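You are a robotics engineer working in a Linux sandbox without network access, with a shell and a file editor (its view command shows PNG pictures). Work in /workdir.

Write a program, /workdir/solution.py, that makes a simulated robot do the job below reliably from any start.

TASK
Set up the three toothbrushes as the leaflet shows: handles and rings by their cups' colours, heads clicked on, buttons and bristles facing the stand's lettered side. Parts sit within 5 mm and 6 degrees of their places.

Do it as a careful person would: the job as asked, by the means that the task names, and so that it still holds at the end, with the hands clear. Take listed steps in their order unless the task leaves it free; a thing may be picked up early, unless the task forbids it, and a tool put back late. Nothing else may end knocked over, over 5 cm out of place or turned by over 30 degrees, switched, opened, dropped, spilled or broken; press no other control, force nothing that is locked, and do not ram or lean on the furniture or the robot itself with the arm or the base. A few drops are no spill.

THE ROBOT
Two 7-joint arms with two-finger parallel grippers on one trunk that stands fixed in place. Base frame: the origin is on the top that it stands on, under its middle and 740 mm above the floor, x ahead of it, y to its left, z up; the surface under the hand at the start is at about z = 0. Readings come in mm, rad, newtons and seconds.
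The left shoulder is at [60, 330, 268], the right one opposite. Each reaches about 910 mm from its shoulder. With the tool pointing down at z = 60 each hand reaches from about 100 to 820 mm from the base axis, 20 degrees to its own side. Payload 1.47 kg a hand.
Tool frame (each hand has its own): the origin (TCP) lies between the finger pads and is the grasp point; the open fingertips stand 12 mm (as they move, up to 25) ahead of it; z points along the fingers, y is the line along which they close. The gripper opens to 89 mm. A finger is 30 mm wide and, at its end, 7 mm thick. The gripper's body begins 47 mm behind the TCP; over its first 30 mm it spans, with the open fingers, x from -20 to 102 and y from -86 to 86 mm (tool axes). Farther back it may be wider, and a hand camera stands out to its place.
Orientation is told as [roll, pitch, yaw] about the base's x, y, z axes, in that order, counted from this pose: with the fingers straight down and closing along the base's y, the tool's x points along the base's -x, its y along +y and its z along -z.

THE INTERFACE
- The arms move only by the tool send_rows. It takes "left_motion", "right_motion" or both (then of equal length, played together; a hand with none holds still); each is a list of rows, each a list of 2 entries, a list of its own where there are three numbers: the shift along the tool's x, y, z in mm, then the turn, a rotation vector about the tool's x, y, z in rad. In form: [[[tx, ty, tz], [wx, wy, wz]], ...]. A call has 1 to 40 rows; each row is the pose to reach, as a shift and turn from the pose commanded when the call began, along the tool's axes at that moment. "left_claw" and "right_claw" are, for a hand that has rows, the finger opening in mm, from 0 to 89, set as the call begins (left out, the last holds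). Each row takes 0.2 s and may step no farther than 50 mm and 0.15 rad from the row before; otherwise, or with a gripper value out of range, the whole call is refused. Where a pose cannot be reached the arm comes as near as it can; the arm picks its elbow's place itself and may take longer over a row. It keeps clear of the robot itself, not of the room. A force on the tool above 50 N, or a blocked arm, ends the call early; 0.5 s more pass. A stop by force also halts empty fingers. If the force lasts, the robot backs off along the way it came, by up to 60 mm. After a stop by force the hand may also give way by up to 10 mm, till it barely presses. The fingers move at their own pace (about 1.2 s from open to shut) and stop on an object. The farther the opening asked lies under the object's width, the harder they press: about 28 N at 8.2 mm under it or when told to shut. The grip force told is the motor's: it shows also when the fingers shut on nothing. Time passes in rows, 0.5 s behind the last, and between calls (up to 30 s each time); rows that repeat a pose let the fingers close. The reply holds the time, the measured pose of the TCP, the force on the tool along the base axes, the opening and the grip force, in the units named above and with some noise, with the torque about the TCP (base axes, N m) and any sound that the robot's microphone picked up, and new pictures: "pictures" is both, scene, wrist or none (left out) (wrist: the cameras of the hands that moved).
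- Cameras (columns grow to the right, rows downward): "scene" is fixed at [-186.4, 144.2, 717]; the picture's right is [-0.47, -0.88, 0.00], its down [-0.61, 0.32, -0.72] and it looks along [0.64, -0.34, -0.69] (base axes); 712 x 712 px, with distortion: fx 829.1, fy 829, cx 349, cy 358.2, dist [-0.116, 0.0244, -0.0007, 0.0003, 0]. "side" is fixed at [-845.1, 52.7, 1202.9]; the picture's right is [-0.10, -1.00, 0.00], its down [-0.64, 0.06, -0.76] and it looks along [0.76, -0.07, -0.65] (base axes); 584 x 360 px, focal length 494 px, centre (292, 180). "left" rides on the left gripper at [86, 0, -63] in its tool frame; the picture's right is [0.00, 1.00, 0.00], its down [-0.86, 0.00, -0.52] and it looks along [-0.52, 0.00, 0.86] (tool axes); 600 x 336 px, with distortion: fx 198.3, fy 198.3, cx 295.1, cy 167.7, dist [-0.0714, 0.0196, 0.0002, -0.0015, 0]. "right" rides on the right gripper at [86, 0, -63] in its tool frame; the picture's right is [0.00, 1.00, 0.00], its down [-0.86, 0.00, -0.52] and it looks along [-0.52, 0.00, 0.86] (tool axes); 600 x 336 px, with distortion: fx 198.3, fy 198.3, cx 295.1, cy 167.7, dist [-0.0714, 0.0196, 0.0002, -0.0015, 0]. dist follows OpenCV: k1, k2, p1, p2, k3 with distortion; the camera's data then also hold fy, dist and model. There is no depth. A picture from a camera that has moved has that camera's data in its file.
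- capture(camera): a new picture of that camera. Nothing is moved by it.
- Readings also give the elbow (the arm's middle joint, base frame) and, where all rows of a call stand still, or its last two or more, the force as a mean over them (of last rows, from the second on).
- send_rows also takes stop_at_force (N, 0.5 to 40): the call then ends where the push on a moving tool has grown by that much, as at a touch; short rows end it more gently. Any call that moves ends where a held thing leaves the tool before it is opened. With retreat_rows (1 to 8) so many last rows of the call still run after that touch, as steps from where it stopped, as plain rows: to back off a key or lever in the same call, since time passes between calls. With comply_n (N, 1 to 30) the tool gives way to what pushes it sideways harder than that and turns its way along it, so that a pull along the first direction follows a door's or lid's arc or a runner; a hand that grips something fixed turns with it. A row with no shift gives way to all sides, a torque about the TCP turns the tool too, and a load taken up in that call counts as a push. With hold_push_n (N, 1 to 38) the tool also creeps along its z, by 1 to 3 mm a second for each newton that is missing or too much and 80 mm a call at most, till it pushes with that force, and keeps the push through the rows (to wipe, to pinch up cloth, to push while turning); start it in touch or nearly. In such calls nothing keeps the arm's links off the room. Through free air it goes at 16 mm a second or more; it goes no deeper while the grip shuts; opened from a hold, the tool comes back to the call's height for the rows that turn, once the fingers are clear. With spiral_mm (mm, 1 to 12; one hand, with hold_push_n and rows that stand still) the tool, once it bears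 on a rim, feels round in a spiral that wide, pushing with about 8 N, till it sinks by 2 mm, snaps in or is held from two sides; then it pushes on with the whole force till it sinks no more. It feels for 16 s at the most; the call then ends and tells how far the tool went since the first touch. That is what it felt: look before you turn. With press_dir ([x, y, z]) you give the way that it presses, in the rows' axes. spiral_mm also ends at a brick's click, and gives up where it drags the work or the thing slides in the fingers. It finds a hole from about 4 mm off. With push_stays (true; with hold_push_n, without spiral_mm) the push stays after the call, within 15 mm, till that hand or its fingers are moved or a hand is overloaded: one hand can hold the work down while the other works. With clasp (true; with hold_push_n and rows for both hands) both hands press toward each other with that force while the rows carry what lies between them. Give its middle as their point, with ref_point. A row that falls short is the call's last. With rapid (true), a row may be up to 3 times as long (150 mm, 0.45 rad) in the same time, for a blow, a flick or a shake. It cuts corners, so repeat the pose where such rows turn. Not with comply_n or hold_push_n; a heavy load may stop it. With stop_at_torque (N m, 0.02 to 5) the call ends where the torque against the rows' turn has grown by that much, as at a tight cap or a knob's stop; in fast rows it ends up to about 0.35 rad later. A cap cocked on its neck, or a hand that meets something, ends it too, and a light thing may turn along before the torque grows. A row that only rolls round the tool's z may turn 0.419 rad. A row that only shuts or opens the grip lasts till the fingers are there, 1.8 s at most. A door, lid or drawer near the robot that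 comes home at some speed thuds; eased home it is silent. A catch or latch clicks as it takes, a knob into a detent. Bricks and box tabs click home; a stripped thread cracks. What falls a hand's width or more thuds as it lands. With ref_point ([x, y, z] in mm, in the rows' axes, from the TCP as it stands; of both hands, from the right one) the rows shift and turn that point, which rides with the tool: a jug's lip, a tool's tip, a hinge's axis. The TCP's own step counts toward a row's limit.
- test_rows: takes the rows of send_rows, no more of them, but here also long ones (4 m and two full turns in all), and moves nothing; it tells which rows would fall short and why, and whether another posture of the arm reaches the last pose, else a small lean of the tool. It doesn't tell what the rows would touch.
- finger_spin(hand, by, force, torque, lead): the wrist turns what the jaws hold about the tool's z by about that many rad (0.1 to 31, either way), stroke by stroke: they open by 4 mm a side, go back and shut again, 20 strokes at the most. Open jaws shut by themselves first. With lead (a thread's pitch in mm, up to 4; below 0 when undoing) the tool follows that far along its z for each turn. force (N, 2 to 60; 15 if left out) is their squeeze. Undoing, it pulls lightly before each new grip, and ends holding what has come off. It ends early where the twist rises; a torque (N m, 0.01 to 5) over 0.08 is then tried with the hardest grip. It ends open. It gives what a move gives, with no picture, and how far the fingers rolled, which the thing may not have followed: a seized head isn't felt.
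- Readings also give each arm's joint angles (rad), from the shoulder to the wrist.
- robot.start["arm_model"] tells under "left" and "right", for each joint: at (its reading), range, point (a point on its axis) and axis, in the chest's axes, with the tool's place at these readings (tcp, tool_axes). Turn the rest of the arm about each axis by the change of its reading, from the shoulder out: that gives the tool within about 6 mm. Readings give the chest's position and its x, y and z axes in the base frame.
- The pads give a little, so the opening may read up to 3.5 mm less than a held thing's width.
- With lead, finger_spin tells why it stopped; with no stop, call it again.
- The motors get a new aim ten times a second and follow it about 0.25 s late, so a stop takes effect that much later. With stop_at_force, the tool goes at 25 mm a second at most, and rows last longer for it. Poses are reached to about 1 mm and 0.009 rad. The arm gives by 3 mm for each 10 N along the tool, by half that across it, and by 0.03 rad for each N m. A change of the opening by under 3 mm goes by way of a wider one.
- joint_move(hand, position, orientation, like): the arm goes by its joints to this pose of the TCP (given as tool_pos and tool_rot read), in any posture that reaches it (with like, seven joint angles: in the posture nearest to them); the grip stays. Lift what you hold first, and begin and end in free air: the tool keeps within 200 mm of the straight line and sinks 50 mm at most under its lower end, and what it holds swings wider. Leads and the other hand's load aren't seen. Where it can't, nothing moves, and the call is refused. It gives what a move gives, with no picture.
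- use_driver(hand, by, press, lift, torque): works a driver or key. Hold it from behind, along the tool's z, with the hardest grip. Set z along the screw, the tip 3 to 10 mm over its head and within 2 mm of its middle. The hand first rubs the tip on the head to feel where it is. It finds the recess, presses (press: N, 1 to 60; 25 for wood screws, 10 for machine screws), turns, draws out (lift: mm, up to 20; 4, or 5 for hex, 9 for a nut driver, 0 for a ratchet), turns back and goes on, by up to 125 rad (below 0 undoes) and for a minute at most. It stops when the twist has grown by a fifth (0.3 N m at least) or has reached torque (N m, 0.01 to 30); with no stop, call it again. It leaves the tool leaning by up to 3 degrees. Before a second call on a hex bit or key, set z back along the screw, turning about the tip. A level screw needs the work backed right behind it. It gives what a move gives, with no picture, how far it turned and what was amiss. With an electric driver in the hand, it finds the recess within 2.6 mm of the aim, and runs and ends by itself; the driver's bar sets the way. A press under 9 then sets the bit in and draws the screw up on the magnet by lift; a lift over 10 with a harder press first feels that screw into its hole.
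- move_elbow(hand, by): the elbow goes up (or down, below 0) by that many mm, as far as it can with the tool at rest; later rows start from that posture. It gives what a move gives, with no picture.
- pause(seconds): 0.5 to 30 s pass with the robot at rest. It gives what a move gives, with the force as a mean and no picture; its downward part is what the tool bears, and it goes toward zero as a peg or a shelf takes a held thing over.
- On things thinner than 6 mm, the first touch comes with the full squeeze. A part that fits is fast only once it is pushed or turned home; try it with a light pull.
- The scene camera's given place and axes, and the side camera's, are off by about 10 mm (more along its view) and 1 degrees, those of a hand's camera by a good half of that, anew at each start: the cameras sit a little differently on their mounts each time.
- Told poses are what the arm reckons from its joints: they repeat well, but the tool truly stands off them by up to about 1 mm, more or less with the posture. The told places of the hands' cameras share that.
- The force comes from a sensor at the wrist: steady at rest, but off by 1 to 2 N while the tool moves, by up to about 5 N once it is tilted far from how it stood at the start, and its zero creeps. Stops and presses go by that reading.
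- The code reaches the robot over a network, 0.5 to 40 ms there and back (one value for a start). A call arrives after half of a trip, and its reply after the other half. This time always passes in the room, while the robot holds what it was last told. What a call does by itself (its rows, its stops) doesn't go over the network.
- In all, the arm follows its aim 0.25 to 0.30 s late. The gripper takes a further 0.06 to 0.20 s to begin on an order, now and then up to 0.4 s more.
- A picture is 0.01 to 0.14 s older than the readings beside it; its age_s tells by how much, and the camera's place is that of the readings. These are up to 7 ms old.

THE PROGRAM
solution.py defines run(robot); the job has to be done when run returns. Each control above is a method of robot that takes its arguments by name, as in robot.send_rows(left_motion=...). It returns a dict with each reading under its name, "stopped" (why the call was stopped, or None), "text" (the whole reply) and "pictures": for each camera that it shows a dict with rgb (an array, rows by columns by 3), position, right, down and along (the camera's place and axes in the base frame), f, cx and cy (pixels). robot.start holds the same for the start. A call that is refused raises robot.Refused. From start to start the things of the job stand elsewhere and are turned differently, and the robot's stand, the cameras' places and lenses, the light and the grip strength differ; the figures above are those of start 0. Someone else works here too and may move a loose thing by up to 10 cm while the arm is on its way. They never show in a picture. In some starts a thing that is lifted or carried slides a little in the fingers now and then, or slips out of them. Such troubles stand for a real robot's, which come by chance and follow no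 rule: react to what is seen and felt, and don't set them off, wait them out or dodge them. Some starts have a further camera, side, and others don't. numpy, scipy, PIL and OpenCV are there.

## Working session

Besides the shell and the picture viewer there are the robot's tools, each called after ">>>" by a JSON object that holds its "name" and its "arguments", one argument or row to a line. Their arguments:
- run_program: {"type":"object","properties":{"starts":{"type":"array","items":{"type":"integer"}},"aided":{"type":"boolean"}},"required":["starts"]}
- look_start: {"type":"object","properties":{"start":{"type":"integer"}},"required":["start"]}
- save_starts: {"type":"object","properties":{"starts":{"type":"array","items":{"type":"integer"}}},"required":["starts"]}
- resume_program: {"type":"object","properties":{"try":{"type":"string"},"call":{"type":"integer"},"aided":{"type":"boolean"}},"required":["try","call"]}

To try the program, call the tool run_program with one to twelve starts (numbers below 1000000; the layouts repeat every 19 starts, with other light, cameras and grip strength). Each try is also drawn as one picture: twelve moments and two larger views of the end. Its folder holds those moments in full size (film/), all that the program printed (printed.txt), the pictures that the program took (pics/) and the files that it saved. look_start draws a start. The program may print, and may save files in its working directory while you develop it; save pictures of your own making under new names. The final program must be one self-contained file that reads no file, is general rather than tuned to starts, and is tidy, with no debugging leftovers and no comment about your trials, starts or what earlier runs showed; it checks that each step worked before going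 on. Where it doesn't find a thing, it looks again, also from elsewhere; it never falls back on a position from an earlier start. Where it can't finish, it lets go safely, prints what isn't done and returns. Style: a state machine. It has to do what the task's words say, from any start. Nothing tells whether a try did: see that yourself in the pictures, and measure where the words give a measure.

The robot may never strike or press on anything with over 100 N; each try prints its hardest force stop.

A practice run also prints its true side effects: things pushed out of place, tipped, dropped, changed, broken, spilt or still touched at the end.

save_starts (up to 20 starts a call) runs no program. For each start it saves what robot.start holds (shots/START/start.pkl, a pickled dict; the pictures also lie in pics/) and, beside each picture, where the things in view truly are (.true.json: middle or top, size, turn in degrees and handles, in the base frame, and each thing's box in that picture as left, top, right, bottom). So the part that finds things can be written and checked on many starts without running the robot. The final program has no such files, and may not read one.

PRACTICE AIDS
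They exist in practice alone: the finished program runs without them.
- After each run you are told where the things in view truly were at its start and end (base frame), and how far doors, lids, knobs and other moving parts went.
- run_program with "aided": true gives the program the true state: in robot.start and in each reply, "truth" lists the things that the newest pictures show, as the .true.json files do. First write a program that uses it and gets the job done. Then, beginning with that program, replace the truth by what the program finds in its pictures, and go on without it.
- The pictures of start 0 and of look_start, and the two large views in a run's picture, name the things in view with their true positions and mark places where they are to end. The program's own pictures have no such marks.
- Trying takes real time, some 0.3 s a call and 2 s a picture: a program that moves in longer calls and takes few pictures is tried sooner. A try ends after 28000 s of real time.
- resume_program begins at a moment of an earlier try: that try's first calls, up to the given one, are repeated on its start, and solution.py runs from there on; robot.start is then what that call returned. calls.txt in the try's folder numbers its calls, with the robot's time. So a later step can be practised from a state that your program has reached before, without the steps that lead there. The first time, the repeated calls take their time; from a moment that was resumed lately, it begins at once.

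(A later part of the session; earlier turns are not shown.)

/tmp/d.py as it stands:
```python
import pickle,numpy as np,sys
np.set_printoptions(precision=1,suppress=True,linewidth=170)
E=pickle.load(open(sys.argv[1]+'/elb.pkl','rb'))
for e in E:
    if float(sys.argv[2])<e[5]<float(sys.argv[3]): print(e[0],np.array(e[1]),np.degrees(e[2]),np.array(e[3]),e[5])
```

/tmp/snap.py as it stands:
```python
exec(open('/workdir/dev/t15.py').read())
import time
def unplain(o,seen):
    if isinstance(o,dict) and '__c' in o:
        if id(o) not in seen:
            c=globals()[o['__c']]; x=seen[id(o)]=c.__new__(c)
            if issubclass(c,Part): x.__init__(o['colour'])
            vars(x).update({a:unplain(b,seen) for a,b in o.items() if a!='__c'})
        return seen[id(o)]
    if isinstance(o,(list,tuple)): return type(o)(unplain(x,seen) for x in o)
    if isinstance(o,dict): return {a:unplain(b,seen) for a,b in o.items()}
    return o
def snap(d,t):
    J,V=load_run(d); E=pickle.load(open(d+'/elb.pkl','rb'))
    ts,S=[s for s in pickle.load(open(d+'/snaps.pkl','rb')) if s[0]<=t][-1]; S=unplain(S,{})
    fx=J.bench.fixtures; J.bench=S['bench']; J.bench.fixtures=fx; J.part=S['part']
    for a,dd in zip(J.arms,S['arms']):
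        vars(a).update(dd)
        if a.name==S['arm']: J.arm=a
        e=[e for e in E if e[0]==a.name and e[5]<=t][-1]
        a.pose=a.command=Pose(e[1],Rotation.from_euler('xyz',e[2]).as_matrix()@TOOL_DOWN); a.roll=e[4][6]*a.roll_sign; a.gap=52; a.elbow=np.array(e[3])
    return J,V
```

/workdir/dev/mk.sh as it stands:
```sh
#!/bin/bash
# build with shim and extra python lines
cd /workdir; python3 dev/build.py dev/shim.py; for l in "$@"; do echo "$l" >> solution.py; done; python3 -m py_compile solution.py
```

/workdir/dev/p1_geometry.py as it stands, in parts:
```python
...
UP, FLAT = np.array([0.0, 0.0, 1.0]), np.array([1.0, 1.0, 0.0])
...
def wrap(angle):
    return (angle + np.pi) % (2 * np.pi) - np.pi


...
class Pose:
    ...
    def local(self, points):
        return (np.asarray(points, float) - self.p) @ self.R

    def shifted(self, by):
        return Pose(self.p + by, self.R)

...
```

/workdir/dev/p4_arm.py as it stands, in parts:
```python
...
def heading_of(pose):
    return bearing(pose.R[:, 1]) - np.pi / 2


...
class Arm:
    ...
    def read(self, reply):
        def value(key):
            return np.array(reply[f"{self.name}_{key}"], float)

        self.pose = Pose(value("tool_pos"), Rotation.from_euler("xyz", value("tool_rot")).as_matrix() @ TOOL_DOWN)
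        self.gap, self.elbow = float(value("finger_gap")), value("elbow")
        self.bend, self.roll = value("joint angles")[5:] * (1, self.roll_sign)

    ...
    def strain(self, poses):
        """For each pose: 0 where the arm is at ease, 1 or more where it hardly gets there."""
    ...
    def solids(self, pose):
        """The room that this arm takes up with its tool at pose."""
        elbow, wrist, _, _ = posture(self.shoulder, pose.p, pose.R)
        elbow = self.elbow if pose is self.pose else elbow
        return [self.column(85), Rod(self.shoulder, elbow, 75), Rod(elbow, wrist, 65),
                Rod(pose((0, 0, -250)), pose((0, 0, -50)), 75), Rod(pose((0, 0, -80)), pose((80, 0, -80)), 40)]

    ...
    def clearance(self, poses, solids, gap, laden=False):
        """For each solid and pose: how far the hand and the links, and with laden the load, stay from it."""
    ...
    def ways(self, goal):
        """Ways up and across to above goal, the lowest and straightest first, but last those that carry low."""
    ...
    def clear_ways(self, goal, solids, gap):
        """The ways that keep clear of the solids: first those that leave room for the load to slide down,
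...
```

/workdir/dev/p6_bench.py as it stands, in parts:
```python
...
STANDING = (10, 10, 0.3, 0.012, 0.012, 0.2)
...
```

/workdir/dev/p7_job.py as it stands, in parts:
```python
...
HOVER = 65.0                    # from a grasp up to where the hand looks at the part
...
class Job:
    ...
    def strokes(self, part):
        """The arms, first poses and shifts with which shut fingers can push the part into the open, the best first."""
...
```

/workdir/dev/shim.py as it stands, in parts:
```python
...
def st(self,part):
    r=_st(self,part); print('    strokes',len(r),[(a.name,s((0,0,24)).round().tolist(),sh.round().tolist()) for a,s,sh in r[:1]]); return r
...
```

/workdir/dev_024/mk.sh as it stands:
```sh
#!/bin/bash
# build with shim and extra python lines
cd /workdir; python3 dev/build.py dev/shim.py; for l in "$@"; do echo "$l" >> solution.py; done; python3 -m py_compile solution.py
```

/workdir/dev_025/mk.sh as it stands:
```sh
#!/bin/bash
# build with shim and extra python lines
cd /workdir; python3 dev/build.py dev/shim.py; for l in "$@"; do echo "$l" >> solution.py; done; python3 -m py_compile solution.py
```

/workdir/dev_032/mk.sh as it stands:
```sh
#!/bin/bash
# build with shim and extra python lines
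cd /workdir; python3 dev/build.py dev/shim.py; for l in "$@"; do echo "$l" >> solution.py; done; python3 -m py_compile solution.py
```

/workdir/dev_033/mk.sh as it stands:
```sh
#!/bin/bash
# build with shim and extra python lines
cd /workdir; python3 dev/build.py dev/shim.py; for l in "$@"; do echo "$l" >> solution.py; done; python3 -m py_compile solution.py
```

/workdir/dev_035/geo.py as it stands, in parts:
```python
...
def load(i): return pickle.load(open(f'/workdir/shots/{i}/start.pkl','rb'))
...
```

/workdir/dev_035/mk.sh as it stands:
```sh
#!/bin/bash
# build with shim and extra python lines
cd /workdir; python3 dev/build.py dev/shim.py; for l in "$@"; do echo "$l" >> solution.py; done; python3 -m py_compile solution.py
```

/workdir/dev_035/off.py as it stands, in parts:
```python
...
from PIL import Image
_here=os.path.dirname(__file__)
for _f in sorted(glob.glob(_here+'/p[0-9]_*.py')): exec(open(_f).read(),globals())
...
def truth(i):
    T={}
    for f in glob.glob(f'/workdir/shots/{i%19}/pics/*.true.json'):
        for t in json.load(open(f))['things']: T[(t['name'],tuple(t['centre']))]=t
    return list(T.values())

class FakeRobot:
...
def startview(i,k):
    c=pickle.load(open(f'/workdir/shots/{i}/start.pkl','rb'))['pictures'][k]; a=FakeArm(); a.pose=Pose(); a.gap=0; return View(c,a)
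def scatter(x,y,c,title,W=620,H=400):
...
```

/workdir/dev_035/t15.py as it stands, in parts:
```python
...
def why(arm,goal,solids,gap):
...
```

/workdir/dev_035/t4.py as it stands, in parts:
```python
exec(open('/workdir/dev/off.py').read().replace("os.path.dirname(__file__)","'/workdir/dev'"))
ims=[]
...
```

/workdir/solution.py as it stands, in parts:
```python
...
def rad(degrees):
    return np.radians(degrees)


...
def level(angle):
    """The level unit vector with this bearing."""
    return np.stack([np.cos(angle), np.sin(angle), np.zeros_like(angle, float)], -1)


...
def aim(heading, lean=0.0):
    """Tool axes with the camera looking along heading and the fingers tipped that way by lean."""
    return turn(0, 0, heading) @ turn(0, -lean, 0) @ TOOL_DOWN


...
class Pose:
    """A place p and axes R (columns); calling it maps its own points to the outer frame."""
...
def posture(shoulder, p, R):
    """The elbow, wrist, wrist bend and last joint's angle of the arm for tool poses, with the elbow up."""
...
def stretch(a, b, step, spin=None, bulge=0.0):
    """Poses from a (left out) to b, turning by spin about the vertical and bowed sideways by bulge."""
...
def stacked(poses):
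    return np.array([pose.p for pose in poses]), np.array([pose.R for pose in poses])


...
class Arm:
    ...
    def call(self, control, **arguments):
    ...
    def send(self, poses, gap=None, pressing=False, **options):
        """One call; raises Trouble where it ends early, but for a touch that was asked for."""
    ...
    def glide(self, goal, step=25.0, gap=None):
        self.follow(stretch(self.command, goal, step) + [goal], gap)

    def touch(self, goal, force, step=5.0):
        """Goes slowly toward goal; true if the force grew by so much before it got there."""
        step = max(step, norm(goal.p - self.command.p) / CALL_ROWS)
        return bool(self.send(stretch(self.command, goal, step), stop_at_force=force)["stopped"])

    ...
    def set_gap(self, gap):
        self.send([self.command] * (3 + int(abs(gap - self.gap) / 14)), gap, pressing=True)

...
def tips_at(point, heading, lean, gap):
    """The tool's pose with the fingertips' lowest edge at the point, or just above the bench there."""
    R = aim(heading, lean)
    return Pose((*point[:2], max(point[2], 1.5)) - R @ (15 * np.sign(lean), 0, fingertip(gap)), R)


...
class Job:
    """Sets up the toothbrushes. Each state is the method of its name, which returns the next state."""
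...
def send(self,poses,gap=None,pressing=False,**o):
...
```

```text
truly, at the start (base frame, mm): charging stand middle [345.0, 186.0, 17.0], turned -179.0 degrees; pink toothbrush handle middle [395.0, 415.0, 88.0], turned -60.0 degrees; pink ring middle [207.0, 81.0, 4.0], turned 34.0 degrees; yellow toothbrush handle middle [395.0, 345.0, 88.0], turned -115.0 degrees; yellow ring middle [235.0, 339.0, 4.0], turned 31.0 degrees; teal toothbrush handle middle [395.0, 485.0, 88.0], turned -80.0 degrees; teal ring middle [151.0, 182.0, 4.0], turned 45.0 degrees; brush head middle [393.0, -44.0, 52.0], turned -110.0 degrees; brush head middle [393.0, -105.0, 52.0], turned -75.0 degrees; brush head middle [394.0, -166.0, 52.0], turned -55.0 degrees; leaflet middle [590.0, -25.0, 133.0], turned -90.0 degrees
truly, at the end (base frame, mm): charging stand middle [345.0, 185.0, 17.0], turned -179.0 degrees; pink toothbrush handle middle [421.0, 180.0, 91.0], turned 180.0 degrees; pink ring middle [421.0, 180.0, 150.0], turned 65.0 degrees; yellow toothbrush handle middle [344.0, 179.0, 91.0], turned 180.0 degrees; yellow ring middle [344.0, 179.0, 150.0], turned 132.0 degrees; teal toothbrush handle middle [268.0, 179.0, 91.0], turned -179.0 degrees; teal ring middle [304.0, 203.0, 12.0], turned 16.0 degrees; brush head middle [422.0, 182.0, 194.0], turned -179.0 degrees; brush head middle [393.0, -105.0, 52.0], turned -75.0 degrees; brush head middle [344.0, 180.0, 194.0], turned -179.0 degrees
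l ring, head for the teal handle.
..............................................................................................................................................................................................................................................................................................................................................................................................................................................................................................................................................................................................................................................................................................................................................................................................................................................................................................................................................................................................................................................................................................................................................................................................................................................................................................................................................................................................................................................................................................................................................................................................................................................................................................................................................................................................................................................................................................................................................................................................................................................................................................................................................................................................................................................................................................................................................................................................................................................................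..................................
pictures 153 troubles 5 done 7 drops 3 tests 222 5 132 real 1626

start 180: the program ran to its end; ended at 1048 s after 672 calls; force stops 0; side effects: none; picture: runs/036_start180/film.png
truly, at the start (base frame, mm): charging stand middle [363.0, -203.0, 17.0], turned -53.0 degrees; pink toothbrush handle middle [233.0, 42.0, 88.0], turned -15.0 degrees; pink ring middle [468.0, -375.0, 4.0], turned 19.0 degrees; yellow toothbrush handle middle [283.0, -7.0, 88.0], turned -70.0 degrees; yellow ring middle [182.0, -93.0, 4.0], turned -45.0 degrees; teal toothbrush handle middle [184.0, 92.0, 88.0], turned -35.0 degrees; teal ring middle [284.0, -313.0, 4.0], turned -30.0 degrees; brush head middle [557.0, -284.0, 52.0], turned -65.0 degrees; brush head middle [600.0, -327.0, 52.0], turned -30.0 degrees; brush head middle [643.0, -369.0, 52.0], turned -10.0 degrees; leaflet middle [527.0, -12.0, 133.0], turned -45.0 degrees
truly, at the end (base frame, mm): charging stand middle [363.0, -203.0, 17.0], turned -53.0 degrees; pink toothbrush handle middle [323.0, -138.0, 91.0], turned -53.0 degrees; pink ring middle [322.0, -138.0, 150.0], turned 158.0 degrees; yellow toothbrush handle middle [369.0, -200.0, 91.0], turned -54.0 degrees; yellow ring middle [314.0, -190.0, 12.0], turned -32.0 degrees; teal toothbrush handle middle [413.0, -260.0, 91.0], turned -54.0 degrees; teal ring middle [408.0, -204.0, 12.0], turned -31.0 degrees; brush head middle [557.0, -284.0, 52.0], turned -65.0 degrees; brush head middle [322.0, -139.0, 194.0], turned -54.0 degrees; brush head middle [643.0, -369.0, 52.0], turned -10.0 degrees; leaflet middle [527.0, -12.0, 133.0], turned -45.0 degrees
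handle, head for the teal handle.
..............................................................................................................................................................................................................................................................................................................................................................................................................................................................................................................................................................................................................................................................................................................................................................................................................................................................................................................................................................................................................................................................................................................................................................................................................................................................................................................................................................................................................................................................................................................................................................................................................................................................................................................................................................................................................................................................................................................................................................................................................................................................................................................................................................................................................................................................................................................................................................................................................................................................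..................................
pictures 80 troubles 15 done 5 drops 2 tests 144 0 111 real 1271
```

```bash
cd /workdir; cat > dev/plate.sh <<'E'
for r in "$@"; do echo "== $r"; grep -v '^\.\.\.\.' $r/printed.txt | sed -n '/FORCED DROP on plate/,$p' | grep -E 'FORCED|find|strokes|\): |! .*stopped|ring STANDING|ring LYING' | sed -E 's/ +/ /g; s/ tilt .*\// t/; s/ d=\[[^]]*\]//; s/ STANDING//' | cut -c1-110 | awk '{k=$0; sub(/#[0-9]+/,"",k); if(c[substr(k,1,14)]++<N) print}' N=${N:-4}; done
E
bash dev/plate.sh runs/036_start17[1-5]
```

```text
== runs/036_start171
 FORCED DROP on plate yellow ring [ 27.7 -42.6 0. ]
place (yellow ring): something fell
 find [50, 51, 52] [ 389.2 -139.5 12.1] err [-0.8 0.5 0.1] t0
 #53 yellow ring a=1.00 err [0.5 1.1 0.1] t0
 strokes 40 [('right', [402.0, -146.0, 25.0], [-80.0, 0.0, 0.0])]
 find [54, 55, 56] [ 380.4 -135.5 11. ] err [-1.6 -0.5 1. ] t37
 #57 yellow ring LYING x1 a=1.00 at [ 380.9 -135.8 12.7] err [-1.1 -0.8 2.7] t37
 #58 yellow ring LYING x2 a=0.98 at [ 381.2 -135. 10.9] err [-0.8 0. 0.9] t37
 #59 yellow ring a=0.87 err [-0.9 0.4 0.7] t37
 #62 pink ring a=1.00 err [ 0.8 -1.1 0.1] t0
 #63 pink ring a=0.97 err [-0.5 -1.6 0.1] t0
 #66 teal ring a=1.00 err [ 0.7 -1. 0.1] t0
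 #67 teal ring a=1.00 err [ 0.2 -0.4 0. ] t0
 FORCED DROP on plate teal ring [ 63.9 -36.1 0. ]
place (teal ring): something fell
 find [68, 69, 70] [ 389.5 -177.3 12. ] err [ 0.5 -0.3 0. ] t0
 #71 teal ring a=1.00 err [ 1.5 -0.5 0. ] t0
 strokes 27 [('right', [400.0, -183.0, 29.0], [-74.0, 31.0, 0.0])]
 find [72, 73, 74] [ 389.1 -178.9 12. ] err [ 0.1 -1.9 -0. ] t0
 #75 teal ring a=1.00 err [ 0.9 -1.6 -0. ] t0
 strokes 27 [('right', [399.0, -184.0, 29.0], [-74.0, 31.0, 0.0])]
 find [76, 77, 78] [ 389.3 -178.9 12. ] err [ 0.3 -1.9 -0. ] t0
 strokes 34 [('right', [399.0, -184.0, 29.0], [-74.0, 31.0, 0.0])]
 find [80, 81, 82] [ 389. -179. 12.] err [ 0. -2. -0.] t0
 strokes 27 [('right', [399.0, -184.0, 29.0], [-74.0, 31.0, 0.0])]
 find [84, 85, 86] [ 389.1 -178.9 12. ] err [ 0.1 -1.9 -0. ] t0
 strokes 27 [('right', [399.0, -184.0, 29.0], [-74.0, 31.0, 0.0])]
 find [88, 89, 90] [ 389.2 -178.8 12. ] err [ 0.2 -1.8 -0. ] t0
 find [92, 93, 94] [ 389.2 -179. 12. ] err [ 0.2 -2. -0. ] t0
 strokes 34 [('right', [399.0, -184.0, 29.0], [-74.0, 31.0, 0.0])]
 find [96, 97, 98] [ 389.2 -179.2 12. ] err [ 0.2 -2.2 -0. ] t0
 find [100, 101, 102] [ 389. -179.1 12. ] err [-0. -2.1 0. ] t0
 find [104, 105, 106] [ 389.1 -179. 12. ] err [ 0.1 -2. -0. ] t0
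 find [108, 109, 110] [ 389.1 -179. 12. ] err [ 0.1 -2. -0. ] t0
 strokes 34 [('right', [399.0, -184.0, 29.0], [-74.0, 31.0, 0.0])]
 find [112, 113, 114] [ 389. -178.9 12. ] err [ 0. -1.9 -0. ] t0
== runs/036_start172
 FORCED DROP on plate yellow ring [29.7 -6.1 0. ]
place (yellow ring): something fell
 find [57, 58, 59] [ 410. -173.7 12. ] err [0. 0.3 0. ] t180
 #60 yellow ring a=1.00 err [ 0.8 0.5 -0. ] t180
 strokes 9 [('left', [419.0, -174.0, 30.0], [-80.0, 0.0, 0.0])]
nudge (yellow ring): no hand can get at it
 #61 yellow ring a=1.00 err [ 0.6 0.8 -0. ] t180
 strokes 10 [('left', [419.0, -173.0, 30.0], [-80.0, 0.0, 0.0])]
nudge (yellow ring): no hand can get at it
 #62 yellow ring a=1.00 err [ 0.4 0.5 -0. ] t180
 strokes 9 [('left', [419.0, -173.0, 30.0], [-80.0, 0.0, 0.0])]
nudge (yellow ring): no hand can get at it
 #63 yellow ring a=1.00 err [ 0.9 0.9 -0.1] t180
 strokes 10 [('left', [419.0, -173.0, 30.0], [-80.0, 0.0, 0.0])]
nudge (yellow ring): no hand can get at it
 strokes 9 [('left', [419.0, -173.0, 30.0], [-80.0, 0.0, 0.0])]
 strokes 9 [('left', [419.0, -173.0, 30.0], [-80.0, 0.0, 0.0])]
 #66 pink ring a=1.00 err [ 0.7 -0. -0. ] t0
 #67 pink ring a=1.00 err [ 0.8 0. -0. ] t0
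 #70 teal ring a=1.00 err [1.2 0.6 0. ] t0
 #71 teal ring a=1.00 err [-0.1 0.2 0. ] t0
 FORCED DROP on plate teal ring [ 35. -41.5 0. ]
place (teal ring): something fell
== runs/036_start173
 FORCED DROP on plate yellow ring [ 8.9 -31.4 0. ]
place (yellow ring): something fell
 find [47, 48, 49] [ 419. -140.1 11.5] err [-1. 0.9 0.5] t90
 #50 yellow ring LYING x1 a=0.80 at [ 418.4 -141. 11.5] err [-1.6 0. 0.5] t90
 #51 yellow ring LYING x2 a=0.82 at [ 418.7 -140.7 11.8] err [-1.3 0.3 0.8] t90
 strokes 77 [('left', [389.0, -129.0, 13.0], [28.0, -28.0, 0.0])]
 find [52, 53, 54] [ 449.5 -155. 4. ] err [ 0.5 -0. 0. ] t0
 #55 yellow ring a=1.00 err [0.1 0.3 0.1] t0
 #56 yellow ring a=1.00 err [-0.9 -1.4 0.1] t0
 #59 pink ring a=0.97 err [0.2 1.2 0.2] t0
 #60 pink ring a=0.97 err [-1.4 1. 0.2] t0
 #63 teal ring a=1.00 err [-0.3 0.7 0.1] t0
 #64 teal ring a=1.00 err [-0.6 0.1 0.1] t0
 FORCED DROP on plate teal ring [ 94.3 -28.3 0. ]
place (teal ring): dropped on purpose
 find [65, 66, 67] [391.4 3.9 4. ] err [0.4 1.9 0. ] t180
 #68 teal ring a=1.00 err [0.5 1.2 0. ] t180
 #69 teal ring a=1.00 err [1. 0.7 0. ] t180
== runs/036_start174
 FORCED DROP on plate yellow ring [-53.9 33.6 0. ]
place (yellow ring): something fell
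 find [51, 52, 53] [460.6 -42.8 12. ] err [ 0.6 -0.8 0. ] t0
 #54 yellow ring a=0.80 err [ 1. -0.8 0. ] t0
 strokes 0 []
nudge (yellow ring): no hand can get at it
 #55 yellow ring a=0.80 err [ 1.2 -0.9 0. ] t0
 strokes 0 []
nudge (yellow ring): no hand can get at it
 #56 yellow ring a=0.80 err [ 1.4 -1.3 0. ] t0
 strokes 5 [('left', [458.0, -49.0, 32.0], [57.0, 57.0, 0.0])]
nudge (yellow ring): no hand can get at it
 #57 yellow ring a=0.80 err [ 1.2 -0.8 0. ] t0
 strokes 0 []
nudge (yellow ring): no hand can get at it
 strokes 0 []
 #60 pink ring a=1.00 err [ 1.2 -0.2 0.1] t0
 #61 pink ring a=1.00 err [-0.4 0.2 0.1] t0
 #64 teal ring a=1.00 err [ 0.7 -0.8 0. ] t0
 #65 teal ring a=1.00 err [-1.1 -1. 0. ] t0
 FORCED DROP on plate teal ring [ 84.1 -38.2 0. ]
place (teal ring): something fell
 find [66, 67, 68] [ 368.3 -168.6 12.1] err [-0.7 -0.6 0.1] t0
 #69 teal ring a=0.97 err [ 0.2 -0.9 0. ] t0
 strokes 37 [('left', [380.0, -169.0, 29.0], [-80.0, 0.0, 0.0])]
nudge (teal ring): the left hand fell short of its aim
 find [70, 71, 72] [ 368.4 -168.7 12. ] err [-0.6 -0.7 0. ] t0
 #73 teal ring a=0.90 err [-0.1 -1. 0. ] t0
 strokes 37 [('left', [379.0, -169.0, 29.0], [-80.0, 0.0, 0.0])]
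nudge (teal ring): the left hand fell short of its aim
 find [74, 75, 76] [ 363.6 -168.7 12.1] err [-0.4 -0.7 0.1] t0
 strokes 25 [('left', [371.0, -157.0, 25.0], [-80.0, 0.0, 0.0])]
nudge (teal ring): no hand can get at it
pick (teal ring): the fingers met something on the way down
 strokes 25 [('left', [371.0, -157.0, 25.0], [-80.0, 0.0, 0.0])]
nudge (teal ring): no hand can get at it
pick (teal ring): the fingers met something on the way down
== runs/036_start175
 FORCED DROP on plate yellow ring [-29.2 -26.1 0. ]
place (yellow ring): something fell
 find [36, 37, 38] [439.3 286.8 12. ] err [ 0.3 -0.2 0. ] t0
 #39 yellow ring a=1.00 err [ 1.1 -1.3 0. ] t0
 strokes 13 [('left', [445.0, 277.0, 29.0], [-74.0, 31.0, 0.0])]
nudge (yellow ring): no hand can get at it
 #40 yellow ring a=0.93 err [ 1.6 -1. 0. ] t0
 strokes 13 [('left', [446.0, 277.0, 29.0], [-74.0, 31.0, 0.0])]
nudge (yellow ring): no hand can get at it
 #41 yellow ring a=1.00 err [ 1. -1.3 -0. ] t0
 strokes 13 [('left', [445.0, 277.0, 29.0], [-74.0, 31.0, 0.0])]
nudge (yellow ring): no hand can get at it
 #42 yellow ring a=0.97 err [ 1.5 -1.2 -0. ] t0
 strokes 13 [('left', [446.0, 277.0, 29.0], [-74.0, 31.0, 0.0])]
nudge (yellow ring): no hand can get at it
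 #45 pink ring a=1.00 err [0.9 0.3 0.1] t0
 #46 pink ring a=1.00 err [0.3 0.1 0.1] t0
pick (pink ring): the fingers didn't close on it
 #47 pink ring a=0.00 err [ 59.3 -35.9 0.1] t0
 #48 pink ring a=0.00 err [ 59.3 -35.9 0.1] t0
 find [47, 48, 49] [185.5 218.1 4. ] err [-0.5 1.1 0. ] t0
 #55 teal ring a=0.90 err [ 2.3 3.1 -0.1] t0
 #56 teal ring a=1.00 err [-0. 0.1 -0. ] t0
 FORCED DROP on plate teal ring [24.9 24. 0. ]
place (teal ring): something fell
 find [57, 58, 59] [419.2 199.1 9.1] err [1.2 0.1 0.1] t31
 #60 teal ring LYING x1 a=0.93 at [420.6 198.4 9.1] err [ 2.6 -0.6 0.1] t31
 #61 teal ring LYING x2 a=0.98 at [419.4 197.4 11.4] err [ 1.4 -1.6 2.4] t31
 #62 teal ring a=0.97 err [ 1.2 -2. 2.2] t31
pick (teal ring): the fingers didn't close on it
 #63 teal ring a=0.10 err [-13.7 6.4 7.9] t0
 find [63, 64, 65] [432.1 194. 4.2] err [-0.9 2. 0.2] t0
pick (teal ring): the fingers met something on the way down
```

```bash
cd /workdir; grep -n -B1 -A4 'nudge teal' runs/036_start171/printed.txt | head -16 | cut -c1-150; python3 - <<'E'
import re
L=open('/workdir/runs/036_start171/calls.txt').read().split('\n')
print(L[0][:300]); print(L[500][:300])
E
cat > /tmp/t5.py <<'E'
exec(open('/tmp/snap.py').read())
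import re
for run,name in (('036_start172','yellow'),('036_start175','yellow'),('036_start174','yellow'),('036_start180','yellow'),('036_start180','teal')):
    ts=[int(m[1]) for m in re.finditer(r'\[(\d+)s/\d+\] nudge '+name,open('runs/'+run+'/printed.txt').read())]
    if not ts: continue
    t=ts[1 if len(ts)>1 else 0]; J,V=snap('runs/'+run,t+1); p=J.part; st=J.bench.stand.pose
    S=J.strokes(p); W=pickle.load(open('runs/'+run+'/why.pkl','rb'))
    print(run,t,p.name,np.round(st.p),round(np.degrees(st.yaw)),'local',np.round(st.local(p.pose.p)),len(S),'refusals',len(W))
    for a,s,sh in S[:3]:
        so=J.solids(a,parked=True); h=s.shifted(HOVER*UP)
        c=a.clearance([s.shifted(z*UP) for z in (0,20,40,65,100,140,180)],so,0)
        print('   ',a.name,'lean',round(np.degrees(np.arccos(-s.R[2,2]))),'head',round(np.degrees(wrap(heading_of(s)-st.yaw))),'strain',np.round(a.strain([s,h]),2),'clear',c.min(0).round(),'ways',len(list(a.ways(h))),len(list(a.clear_ways(h,so,0))),len(list(a.clear_ways(h,so,42))))
E
python3 /tmp/t5.py
```

```text
169-    hover left None down roll 1.01 unreachable 0
170:[957s/1114] nudge teal ring
171-    strokes 27 [('right', [400.0, -183.0, 29.0], [-74.0, 31.0, 0.0])]
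172-[999s/1143] search teal ring
173-    find [72, 73, 74] [ 389.1 -178.9   12. ] err [ 0.1 -1.9 -0. ] tilt 0.1/0
174-[1016s/1157] locate teal ring
--
177-    hover right None down roll 2.15 unreachable 0
178:[1022s/1162] nudge teal ring
179-    strokes 27 [('right', [399.0, -184.0, 29.0], [-74.0, 31.0, 0.0])]
180-[1053s/1186] search teal ring
181-    find [76, 77, 78] [ 389.3 -178.9   12. ] err [ 0.3 -1.9 -0. ] tilt 0.1/0
182-[1071s/1199] locate teal ring
--
185-    hover right None down roll 2.19 unreachable 0
186:[1077s/1204] nudge teal ring
1 0.1 s test_rows
501 736.1 s send_rows
036_start172 680 yellow ring [ 413. -132.   -0.] -79 local [ 41. -10.   8.] 9 refusals 0
    left lean 55 head -101 strain [0.08 0.  ] clear [ 2.  6.  7.  7. 13. 17. 24.] ways 35 24 0
    left lean 55 head -101 strain [0.08 0.  ] clear [ 2.  6.  7.  7. 13. 17. 24.] ways 35 24 0
    left lean 65 head -101 strain [0.23 0.13] clear [ 2.  6. 11. 11. 14. 18. 24.] ways 12 5 0
036_start175 415 yellow ring [427. 249.  -0.] -151 local [-29. -26.   8.] 13 refusals 0
    left lean 45 head 91 strain [0. 0.] clear [ 2.  7.  7.  8. 12. 16. 27.] ways 69 62 0
    left lean 45 head -119 strain [0.31 0.15] clear [ 1.  3.  3.  3.  5. 10. 30.] ways 58 53 0
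    left lean 45 head 91 strain [0. 0.] clear [ 2.  7.  7.  8. 12. 16. 27.] ways 69 62 0
036_start174 600 yellow ring [420. -90.  -0.] -98 local [-52.  34.   8.] 0 refusals 0
036_start180 531 yellow ring [ 368. -200.   -0.] -53 local [-42. -36.   8.] 18 refusals 0
    left lean 25 head 83 strain [0. 0.] clear [ 2.  8.  9. 11. 15. 19. 31.] ways 20 10 0
    left lean 25 head 83 strain [0. 0.] clear [ 2.  8.  9. 11. 15. 19. 31.] ways 20 10 0
    left lean 25 head 83 strain [0. 0.] clear [ 2.  8.  9. 11. 15. 19. 31.] ways 20 10 0
036_start180 832 teal ring [ 368. -200.    0.] -53 local [23. 27. 13.] 2 refusals 0
    right lean 45 head -127 strain [0. 0.] clear [ 1.  4.  4.  5. 11. 15. 34.] ways 70 58 0
    right lean 45 head -127 strain [0. 0.] clear [ 1.  4.  4.  5. 11. 15. 34.] ways 70 58 0
```

```bash
cd /workdir; python3 /tmp/d.py runs/036_start171 1030 1054 | cut -c1-100; echo; grep -n 'nudge yellow' runs/036_start171/printed.txt; grep -v '^\.\.\.\.' runs/036_start174/printed.txt | grep -A3 -m2 'nudge teal' | cut -c1-150; N=3 bash dev/plate.sh runs/036_start17[89] runs/036_start180 | cut -c1-90 | awk '/^==/{n=0} n++<16'
```

```text
right [ 370.9 -210.4  218.6] [   0.1  -24.3 -152.9] [  84.1 -322.   565. ] 1032.1
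right [ 376.6 -195.   219. ] [  -0.1  -33.  -101. ] [  84.  -309.9  564. ] 1034.3
right [ 382.1 -180.8  218.9] [  0.2 -41.9 -49.3] [  22.  -359.2  561.8] 1036.5
right [ 384.1 -176.   110.7] [  0.1 -44.9 -30.3] [  52.9 -329.   566. ] 1038.5
right [ 384.3 -175.5   48. ] [  0.2 -44.9 -30.4] [ 110.  -283.9  558. ] 1044.6
right [ 384.3 -175.4   47.9] [  0.3 -45.  -30.5] [ 111.  -283.8  558. ] 1045.6
right [ 310.4 -144.9   46.7] [  0.3 -44.9 -30.4] [  86.9 -282.8  560.9] 1051.6
right [ 310.2 -144.4  111.8] [  0.3 -44.9 -30.4] [  30.9 -342.1  563.7] 1053.3

123:[688s/899] nudge yellow ring
[782s/1041] nudge teal ring
    strokes 37 [('left', [380.0, -169.0, 29.0], [-80.0, 0.0, 0.0])]
      ! 810.4 left hand out of reach, approached as far as the arm can: row 2 (row 2: the arm would meet the other arm; short by 7.0 m
nudge (teal ring): the left hand fell short of its aim
--
[844s/1089] nudge teal ring
    strokes 37 [('left', [379.0, -169.0, 29.0], [-80.0, 0.0, 0.0])]
      ! 872.8 left hand out of reach, approached as far as the arm can: row 2 (row 2: the arm would meet the other arm; short by 7.0 m
nudge (teal ring): the left hand fell short of its aim
== runs/036_start178
 FORCED DROP on plate yellow ring [30. 25.8 0. ]
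place (yellow ring): something fell
 find [44, 45, 46] [370.9 -98. 12. ] err [-1.1 0. -0. ] t0
 #47 yellow ring a=1.00 err [ 0.1 0.2 -0. ] t0
 strokes 36 [('left', [381.0, -93.0, 29.0], [-74.0, 31.0, 0.0])]
nudge (yellow ring): no hand can get at it
 #48 yellow ring a=1.00 err [-0. 0.3 -0. ] t0
 strokes 36 [('left', [381.0, -92.0, 29.0], [-74.0, 31.0, 0.0])]
nudge (yellow ring): no hand can get at it
 #49 yellow ring a=1.00 err [-0.1 0.5 -0. ] t0
 strokes 36 [('left', [381.0, -92.0, 29.0], [-74.0, 31.0, 0.0])]
nudge (yellow ring): no hand can get at it
 strokes 37 [('left', [381.0, -92.0, 29.0], [-74.0, 31.0, 0.0])]
 strokes 37 [('left', [381.0, -91.0, 29.0], [-74.0, 31.0, 0.0])]
 #53 pink ring a=0.97 err [0.1 0.8 0.1] t0
== runs/036_start179
 FORCED DROP on plate yellow ring [-13.5 -37.1 0. ]
place (yellow ring): something fell
 find [42, 43, 44] [355.3 217.5 12. ] err [ 0.3 -0.5 0. ] t0
 #45 yellow ring a=0.27 err [0.5 0.8 0. ] t0
 #46 yellow ring a=0.97 err [0.5 0.1 0. ] t0
 strokes 20 [('left', [355.0, 208.0, 29.0], [-31.0, 74.0, 0.0])]
 find [47, 48, 49] [355.2 216.8 12. ] err [ 0.2 -1.2 0. ] t0
 #50 yellow ring a=0.27 err [0.8 1.2 0. ] t0
 strokes 19 [('left', [355.0, 208.0, 29.0], [-31.0, 74.0, 0.0])]
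 find [52, 53, 54] [354.5 222. 12. ] err [ 0.5 -1. 0. ] t0
 strokes 15 [('left', [355.0, 213.0, 29.0], [-57.0, 57.0, 0.0])]
 find [57, 58, 59] [349.3 230.7 4.1] err [ 1.3 -1.3 -4.9] t32
 strokes 33 [('left', [327.0, 215.0, 12.0], [74.0, 31.0, 0.0])]
 find [61, 62, 63] [352.6 238.6 4. ] err [-1.4 -1.4 0. ] t0
 #68 pink ring a=1.00 err [ 0.4 -1. 0.1] t0
== runs/036_start180
 FORCED DROP on plate yellow ring [-40.7 -37. 0. ]
place (yellow ring): something fell
 find [41, 42, 43] [ 312.9 -189.6 12.1] err [-1.1 0.4 0.1] t0
 #44 yellow ring a=1.00 err [-0.3 2.1 0.1] t0
 strokes 18 [('left', [325.0, -181.0, 25.0], [-37.0, -15.0, 0.0])]
nudge (yellow ring): no hand can get at it
 #45 yellow ring a=1.00 err [0.5 1.3 0.1] t0
 strokes 17 [('left', [326.0, -182.0, 25.0], [-37.0, -15.0, 0.0])]
nudge (yellow ring): no hand can get at it
 #46 yellow ring a=1.00 err [0.5 1.5 0.1] t0
 strokes 18 [('left', [326.0, -182.0, 25.0], [-37.0, -15.0, 0.0])]
nudge (yellow ring): no hand can get at it
 strokes 18 [('left', [326.0, -182.0, 25.0], [-37.0, -15.0, 0.0])]
 #50 pink ring a=0.97 err [0.4 0.6 0.1] t0
 #51 pink ring a=1.00 err [-0.4 -0.7 0.1] t0
```

```bash
cd /workdir; cat > /tmp/exp.py <<'E'
def run(robot):
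    J=G['job']=Job(robot); arm=J.arms[1]
    def ring():
        r=arm.send([arm.command],pictures='wrist'); T=[t for t in r['truth'] if t['name']=='teal ring']
        return np.array(T[0]['centre'],float) if T else None
    c=np.array([t for t in robot.start['truth'] if t['name']=='teal ring'][0]['centre'],float)
    arm.set_gap(0)
    for k,(lean,off,more,comply) in enumerate([(25,8,1,6),(25,0,1,6),(25,8,0,6),(-45,8,1,6),(-45,0,1,6),(-45,8,2,10),(-45,-8,1,6),(-60,8,1,6),(-60,0,1,6),(-60,8,2,10)]):
        heading=rad(0 if lean>0 else 0); d=level(heading)*(1 if lean<0 else -1)   # toward the hand
        if k in (1,4,6,8): pass
        start=tips_at(c+off*d+6*UP,heading,rad(lean),0)
        arm.glide(start.shifted(65*UP),30)
        hit=arm.touch(start.shifted(-8*UP),3,2.5); z=arm.pose.p[2]-start.p[2]+2
        arm.glide(arm.command.shifted(-more*UP)); r=arm.call('pause',seconds=.5); f=r['right_ft_force']
        r=arm.send(stretch(arm.command,arm.command.shifted(20*d),3.0),pressing=True,stop_at_force=15,comply_n=comply); arm.command=arm.pose
        f2=r['right_ft_force']; z2=arm.pose.p[2]-start.p[2]+2
        arm.glide(arm.command.shifted(65*UP),15)
        n=ring(); n=c if n is None else n
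        print(lean,off,more,comply,'hit',hit,'dz %.1f %.1f'%(z,z2),'F',f,f2,'moved',(n-c),'along %.0f'%((n-c)@d)); c=n
E
bash dev/mk.sh; cat /tmp/exp.py >> solution.py; python3 - <<'E'
exec(open('/workdir/dev/off.py').read().replace("os.path.dirname(__file__)","'/workdir/dev'"))
for i in (1,3): print([(t['name'],t['centre']) for t in truth(i) if 'ring' in t['name'] or 'stand' in t['name']], pickle.load(open(f'/workdir/shots/{i}/start.pkl','rb'))['right_tool_pos'])
E
```

```text
2233 lines
[('charging stand', [407.0, -133.0, 17.0]), ('pink ring', [305.0, -241.0, 4.0]), ('yellow ring', [361.0, 84.0, 4.0]), ('teal ring', [266.0, -74.0, 4.0])] [370.8, -328.2, 320.4]
[('charging stand', [414.0, -88.0, 17.0]), ('pink ring', [293.0, -169.0, 4.0]), ('yellow ring', [304.0, 93.0, 4.0]), ('teal ring', [228.0, -68.0, 4.0])] [433.1, -428.7, 266.5]
```

```bash
cd /workdir; python3 - <<'E'
s=open('/tmp/exp.py').read().replace('teal ring','pink ring')
s=s.replace("heading=rad(0 if lean>0 else 0)","heading=rad(90 if lean>0 else -90)")
s=s.replace("        if k in (1,4,6,8): pass\n","        if k in (0,3): arm.glide(Pose((*c[:2],200),aim(0)),30)\n").replace("20*d","16*d")
s=s.replace("    c=np.array([t for t in robot.start['truth'] if t['name']=='pink ring'][0]['centre'],float)","    c=np.array([293.,-169,4])")
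open('/tmp/exp.py','w').write(s)
E
bash dev/mk.sh; cat /tmp/exp.py >> solution.py
```

```text
2233 lines
```

>>> {"name": "run_program", "arguments": {
  "starts": [3],
  "aided": true
}}

```text
start 3: the program crashed; ended at 60 s after 31 calls; force stops 0; side effects: none; picture: runs/037_start3/film.png
truly, at the start (base frame, mm): charging stand middle [414.0, -88.0, 17.0], turned -98.0 degrees; pink toothbrush handle middle [445.0, 165.0, 88.0], turned -60.0 degrees; pink ring middle [293.0, -169.0, 4.0], turned -138.0 degrees; yellow toothbrush handle middle [445.0, 95.0, 88.0], turned -115.0 degrees; yellow ring middle [304.0, 93.0, 4.0], turned -102.0 degrees; teal toothbrush handle middle [445.0, 235.0, 88.0], turned -80.0 degrees; teal ring middle [228.0, -68.0, 4.0], turned -14.0 degrees; brush head middle [443.0, -294.0, 52.0], turned -110.0 degrees; brush head middle [443.0, -355.0, 52.0], turned -75.0 degrees; brush head middle [444.0, -416.0, 52.0], turned -55.0 degrees; leaflet middle [640.0, -225.0, 133.0], turned -83.0 degrees
truly, at the end (base frame, mm): charging stand middle [414.0, -88.0, 17.0], turned -98.0 degrees; pink toothbrush handle middle [445.0, 165.0, 88.0], turned -60.0 degrees; pink ring middle [295.0, -183.0, 4.0], turned -127.0 degrees; yellow toothbrush handle middle [445.0, 95.0, 88.0], turned -115.0 degrees; yellow ring middle [304.0, 93.0, 4.0], turned -102.0 degrees; teal toothbrush handle middle [445.0, 235.0, 88.0], turned -80.0 degrees; teal ring middle [228.0, -68.0, 4.0], turned -14.0 degrees; brush head middle [443.0, -294.0, 52.0], turned -110.0 degrees; brush head middle [443.0, -355.0, 52.0], turned -75.0 degrees; brush head middle [444.0, -416.0, 52.0], turned -55.0 degrees; leaflet middle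 [640.0, -225.0, 133.0], turned -83.0 degrees
25 8 1 6 hit True dz -0.1 -1.3 F [-0.6, -0.2, 3.6] [0.1, -0.1, 0.0] moved [1. 0. 0.] along -0
25 0 1 6 hit True dz -3.7 -4.8 F [-0.3, -0.3, 3.2] [0.3, 0.0, -0.2] moved [  0. -13.   0.] along 13
25 8 0 6 hit True dz -0.4 -0.3 F [0.2, -0.2, 0.8] [0.2, 0.1, 0.1] moved [ 1. -1.  0.] along 1
      ! 57.4 right hand out of reach, approached as far as the arm can: row 5 (row 5: the arm would meet the robot's body; short by 8
Traceback (most recent call last):
  File "solution.py", line 2244, in run
    arm.glide(start.shifted(65*UP),30)
    ~~~~~~~~~^^^^^^^^^^^^^^^^^^^^^^^^^
  File "solution.py", line 562, in glide
    self.follow(stretch(self.command, goal, step) + [goal], gap)
    ~~~~~~~~~~~^^^^^^^^^^^^^^^^^^^^^^^^^^^^^^^^^^^^^^^^^^^^^^^^^
  File "solution.py", line 2231, in follow2
    return _follow2(self,poses,gap,in_free_air)
  File "solution.py", line 2142, in follow
    return _follow(self,poses,gap,in_free_air)
  File "solution.py", line 546, in follow
    self.send(leg, gap)
    ~~~~~~~~~^^^^^^^^^^
  File "solution.py", line 2042, in send
    return _send(self,poses,gap,pressing,**o)
  File "solution.py", line 536, in send
    raise Bump(f"the {self.name} hand fell short of its aim")
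<run_path>.Bump: the right hand fell short of its aim
```

```bash
cd /workdir; cat > /tmp/exp.py <<'E'
def run(robot):
    J=G['job']=Job(robot); arm=J.arms[1]
    def ring():
        r=arm.send([arm.command],pictures='wrist'); T=[t for t in r['truth'] if t['name']=='pink ring']
        return np.array(T[0]['centre'],float) if T else None
    c=np.array([451.,-356,4])
    heading=rad(-150); d=level(heading); side=np.cross(UP,d)
    arm.set_gap(0)
    arm.glide(Pose((*c[:2],250),aim(rad(-80))),30)
    arm.glide(Pose((*c[:2],200),aim(heading,rad(-30))),30)
    for k,(lean,off,lat,gap) in enumerate([(-45,0,0,0),(-45,0,1.5,0),(-45,0,-1.5,0),(-45,0,3,0),(-45,0,-3,0),(-45,-3,0,0),(-45,3,0,0),(-60,0,0,0),(-60,0,2,0),(-60,0,-2,0),(-45,0,8.5,10),(-45,0,11,10),(-45,0,6,10),(-25,0,2,0),(-25,0,-2,0)]):
        arm.set_gap(gap)
        start=tips_at(c+off*d+lat*side+6*UP,heading,rad(lean),gap)
        arm.glide(start.shifted(45*UP),30)
        hit=arm.touch(start.shifted(-9*UP),3,2.5); z=arm.pose.p[2]-start.p[2]+2
        arm.glide(arm.command.shifted(-UP))
        r=arm.send(stretch(arm.command,arm.command.shifted(12*d),3.0),pressing=True,stop_at_force=15,comply_n=6); arm.command=arm.pose
        f2=r['right_ft_force']; z2=arm.pose.p[2]-start.p[2]+2
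        arm.glide(arm.command.shifted(45*UP),15)
        n=ring(); n=c if n is None else n
        print(lean,off,lat,gap,'hit',hit,'dz %.1f %.1f'%(z,z2),'F',f2,'along %.0f side %.0f up %.0f'%((n-c)@d,(n-c)@side,n[2]-4)); c=n
E
bash dev/mk.sh; cat /tmp/exp.py >> solution.py
```

```text
2233 lines
```

>>> {"name": "run_program", "arguments": {
  "starts": [2],
  "aided": true
}}

```text
start 2: the program crashed; ended at 9 s after 6 calls; force stops 0; side effects: none; picture: runs/038_start2/film.png
truly, at the start (base frame, mm): charging stand middle [375.0, -178.0, 17.0], turned 109.0 degrees; pink toothbrush handle middle [269.0, 78.0, 88.0], turned -15.0 degrees; pink ring middle [451.0, -356.0, 4.0], turned 159.0 degrees; yellow toothbrush handle middle [318.0, 28.0, 88.0], turned -70.0 degrees; yellow ring middle [202.0, -184.0, 4.0], turned -162.0 degrees; teal toothbrush handle middle [219.0, 127.0, 88.0], turned -35.0 degrees; teal ring middle [317.0, -313.0, 4.0], turned 131.0 degrees; brush head middle [592.0, -248.0, 52.0], turned -65.0 degrees; brush head middle [636.0, -291.0, 52.0], turned -30.0 degrees; brush head middle [678.0, -334.0, 52.0], turned -10.0 degrees; leaflet middle [622.0, -42.0, 133.0], turned -41.0 degrees
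truly, at the end (base frame, mm): charging stand middle [375.0, -178.0, 17.0], turned 109.0 degrees; pink toothbrush handle middle [269.0, 78.0, 88.0], turned -15.0 degrees; pink ring middle [451.0, -356.0, 4.0], turned 159.0 degrees; yellow toothbrush handle middle [318.0, 28.0, 88.0], turned -70.0 degrees; yellow ring middle [202.0, -184.0, 4.0], turned -162.0 degrees; teal toothbrush handle middle [219.0, 127.0, 88.0], turned -35.0 degrees; teal ring middle [317.0, -313.0, 4.0], turned 131.0 degrees; brush head middle [592.0, -248.0, 52.0], turned -65.0 degrees; brush head middle [636.0, -291.0, 52.0], turned -30.0 degrees; brush head middle [678.0, -334.0, 52.0], turned -10.0 degrees; leaflet middle [622.0, -42.0, 133.0], turned -41.0 degrees
      ! 6.7 right hand out of reach, approached as far as the arm can: row 2 (row 2: joint 2, 7 at its end (1 is at the shoulder); s
Traceback (most recent call last):
  File "solution.py", line 2241, in run
    arm.glide(Pose((*c[:2],250),aim(rad(-80))),30)
    ~~~~~~~~~^^^^^^^^^^^^^^^^^^^^^^^^^^^^^^^^^^^^^
  File "solution.py", line 562, in glide
    self.follow(stretch(self.command, goal, step) + [goal], gap)
    ~~~~~~~~~~~^^^^^^^^^^^^^^^^^^^^^^^^^^^^^^^^^^^^^^^^^^^^^^^^^
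  File "solution.py", line 2231, in follow2
    return _follow2(self,poses,gap,in_free_air)
  File "solution.py", line 2142, in follow
    return _follow(self,poses,gap,in_free_air)
  File "solution.py", line 546, in follow
    self.send(leg, gap)
    ~~~~~~~~~^^^^^^^^^^
  File "solution.py", line 2042, in send
    return _send(self,poses,gap,pressing,**o)
  File "solution.py", line 536, in send
    raise Bump(f"the {self.name} hand fell short of its aim")
<run_path>.Bump: the right hand fell short of its aim
```

```bash
cd /workdir; sed -i 's/aim(rad(-80))/aim(rad(100))/; s/heading=rad(-150)/heading=rad(-170)/' /tmp/exp.py; bash dev/mk.sh; cat /tmp/exp.py >> solution.py
```

```text
2233 lines
```

>>> {"name": "run_program", "arguments": {
  "starts": [2],
  "aided": true
}}

```text
start 2: the program crashed; ended at 19 s after 12 calls; force stops 0; side effects: none; picture: runs/039_start2/film.png
truly, at the start (base frame, mm): charging stand middle [375.0, -178.0, 17.0], turned 109.0 degrees; pink toothbrush handle middle [269.0, 78.0, 88.0], turned -15.0 degrees; pink ring middle [451.0, -356.0, 4.0], turned 159.0 degrees; yellow toothbrush handle middle [318.0, 28.0, 88.0], turned -70.0 degrees; yellow ring middle [202.0, -184.0, 4.0], turned -162.0 degrees; teal toothbrush handle middle [219.0, 127.0, 88.0], turned -35.0 degrees; teal ring middle [317.0, -313.0, 4.0], turned 131.0 degrees; brush head middle [592.0, -248.0, 52.0], turned -65.0 degrees; brush head middle [636.0, -291.0, 52.0], turned -30.0 degrees; brush head middle [678.0, -334.0, 52.0], turned -10.0 degrees; leaflet middle [622.0, -42.0, 133.0], turned -41.0 degrees
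truly, at the end (base frame, mm): charging stand middle [375.0, -178.0, 17.0], turned 109.0 degrees; pink toothbrush handle middle [269.0, 78.0, 88.0], turned -15.0 degrees; pink ring middle [451.0, -356.0, 4.0], turned 159.0 degrees; yellow toothbrush handle middle [318.0, 28.0, 88.0], turned -70.0 degrees; yellow ring middle [202.0, -184.0, 4.0], turned -162.0 degrees; teal toothbrush handle middle [219.0, 127.0, 88.0], turned -35.0 degrees; teal ring middle [317.0, -313.0, 4.0], turned 131.0 degrees; brush head middle [592.0, -248.0, 52.0], turned -65.0 degrees; brush head middle [636.0, -291.0, 52.0], turned -30.0 degrees; brush head middle [678.0, -334.0, 52.0], turned -10.0 degrees; leaflet middle [622.0, -42.0, 133.0], turned -41.0 degrees
Traceback (most recent call last):
  File "solution.py", line 2246, in run
    arm.glide(start.shifted(45*UP),30)
    ~~~~~~~~~^^^^^^^^^^^^^^^^^^^^^^^^^
  File "solution.py", line 562, in glide
    self.follow(stretch(self.command, goal, step) + [goal], gap)
    ~~~~~~~~~~~^^^^^^^^^^^^^^^^^^^^^^^^^^^^^^^^^^^^^^^^^^^^^^^^^
  File "solution.py", line 2231, in follow2
    return _follow2(self,poses,gap,in_free_air)
  File "solution.py", line 2142, in follow
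    return _follow(self,poses,gap,in_free_air)
  File "solution.py", line 549, in follow
    raise Bump(f"the {self.name} wrist bends the wrong way")
<run_path>.Bump: the right wrist bends the wrong way
```

```bash
cd /workdir; python3 - <<'E'
exec(open('/workdir/dev/off.py').read().replace("os.path.dirname(__file__)","'/workdir/dev'"))
J=Job(FakeRobot(2)); a=J.arms[1]
for h in (60,80,100,120,140):
    P=[tips_at(np.array([451.,-356,z]),rad(h),rad(l),0) for l in (-25,-45,-60) for z in (10,55)]
    print(h,a.strain(P),posture(a.shoulder,*stacked(P))[2])
E
sed -i 's/heading=rad(-170)/heading=rad(100)/; s/aim(heading,rad(-30))/aim(heading,rad(-30))/; s/+12\*d/+12*d/' /tmp/exp.py; sed -i 's/c=np.array(\[451.,-356,4\])/c=np.array([451.,-356,4])/' /tmp/exp.py; sed -i 's/heading=rad(100)/heading=rad(-100)/; s/aim(rad(100))),30)/aim(rad(100))),30); arm.glide(Pose((*c[:2],250),aim(rad(180))),30); arm.glide(Pose((*c[:2],250),aim(rad(-100))),30)/' /tmp/exp.py; python3 - <<'E'
exec(open('/workdir/dev/off.py').read().replace("os.path.dirname(__file__)","'/workdir/dev'"))
J=Job(FakeRobot(2)); a=J.arms[1]
for y in (-356,-500):
    P=[tips_at(np.array([440.,y,z]),rad(-100),rad(l),0) for l in (-25,-45,-60) for z in (10,55)]
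    print(y,a.strain(P),posture(a.shoulder,*stacked(P))[2:])
E
bash dev/mk.sh; cat /tmp/exp.py >> solution.py
```

```text
60 [0.25 0.19 0.42 0.37 0.48 0.43] [0.77 0.84 0.95 0.97 1.   1.  ]
80 [0.07 0.   0.34 0.26 0.46 0.39] [0.68 0.76 0.89 0.92 0.97 0.99]
100 [0.   0.   0.3  0.18 0.48 0.38] [0.56 0.64 0.8  0.83 0.92 0.94]
120 [0.   0.   0.31 0.13 0.56 0.42] [0.41 0.49 0.68 0.7  0.86 0.87]
140 [0.4  0.26 2.8  0.14 3.27 3.21] [ 0.24  0.29 -0.72  0.52 -0.91 -0.89]
-356 [0.   0.   0.33 0.22 0.48 0.39] (array([0.61, 0.69, 0.83, 0.87, 0.94, 0.96]), array([-2.28, -2.16, -2.61, -2.51, -2.76, -2.67]))
-500 [0.11 0.04 0.34 0.27 0.42 0.37] (array([0.74, 0.8 , 0.92, 0.95, 0.99, 1.  ]), array([-2.41, -2.34, -2.62, -2.56, -2.7 , -2.65]))
2233 lines
```

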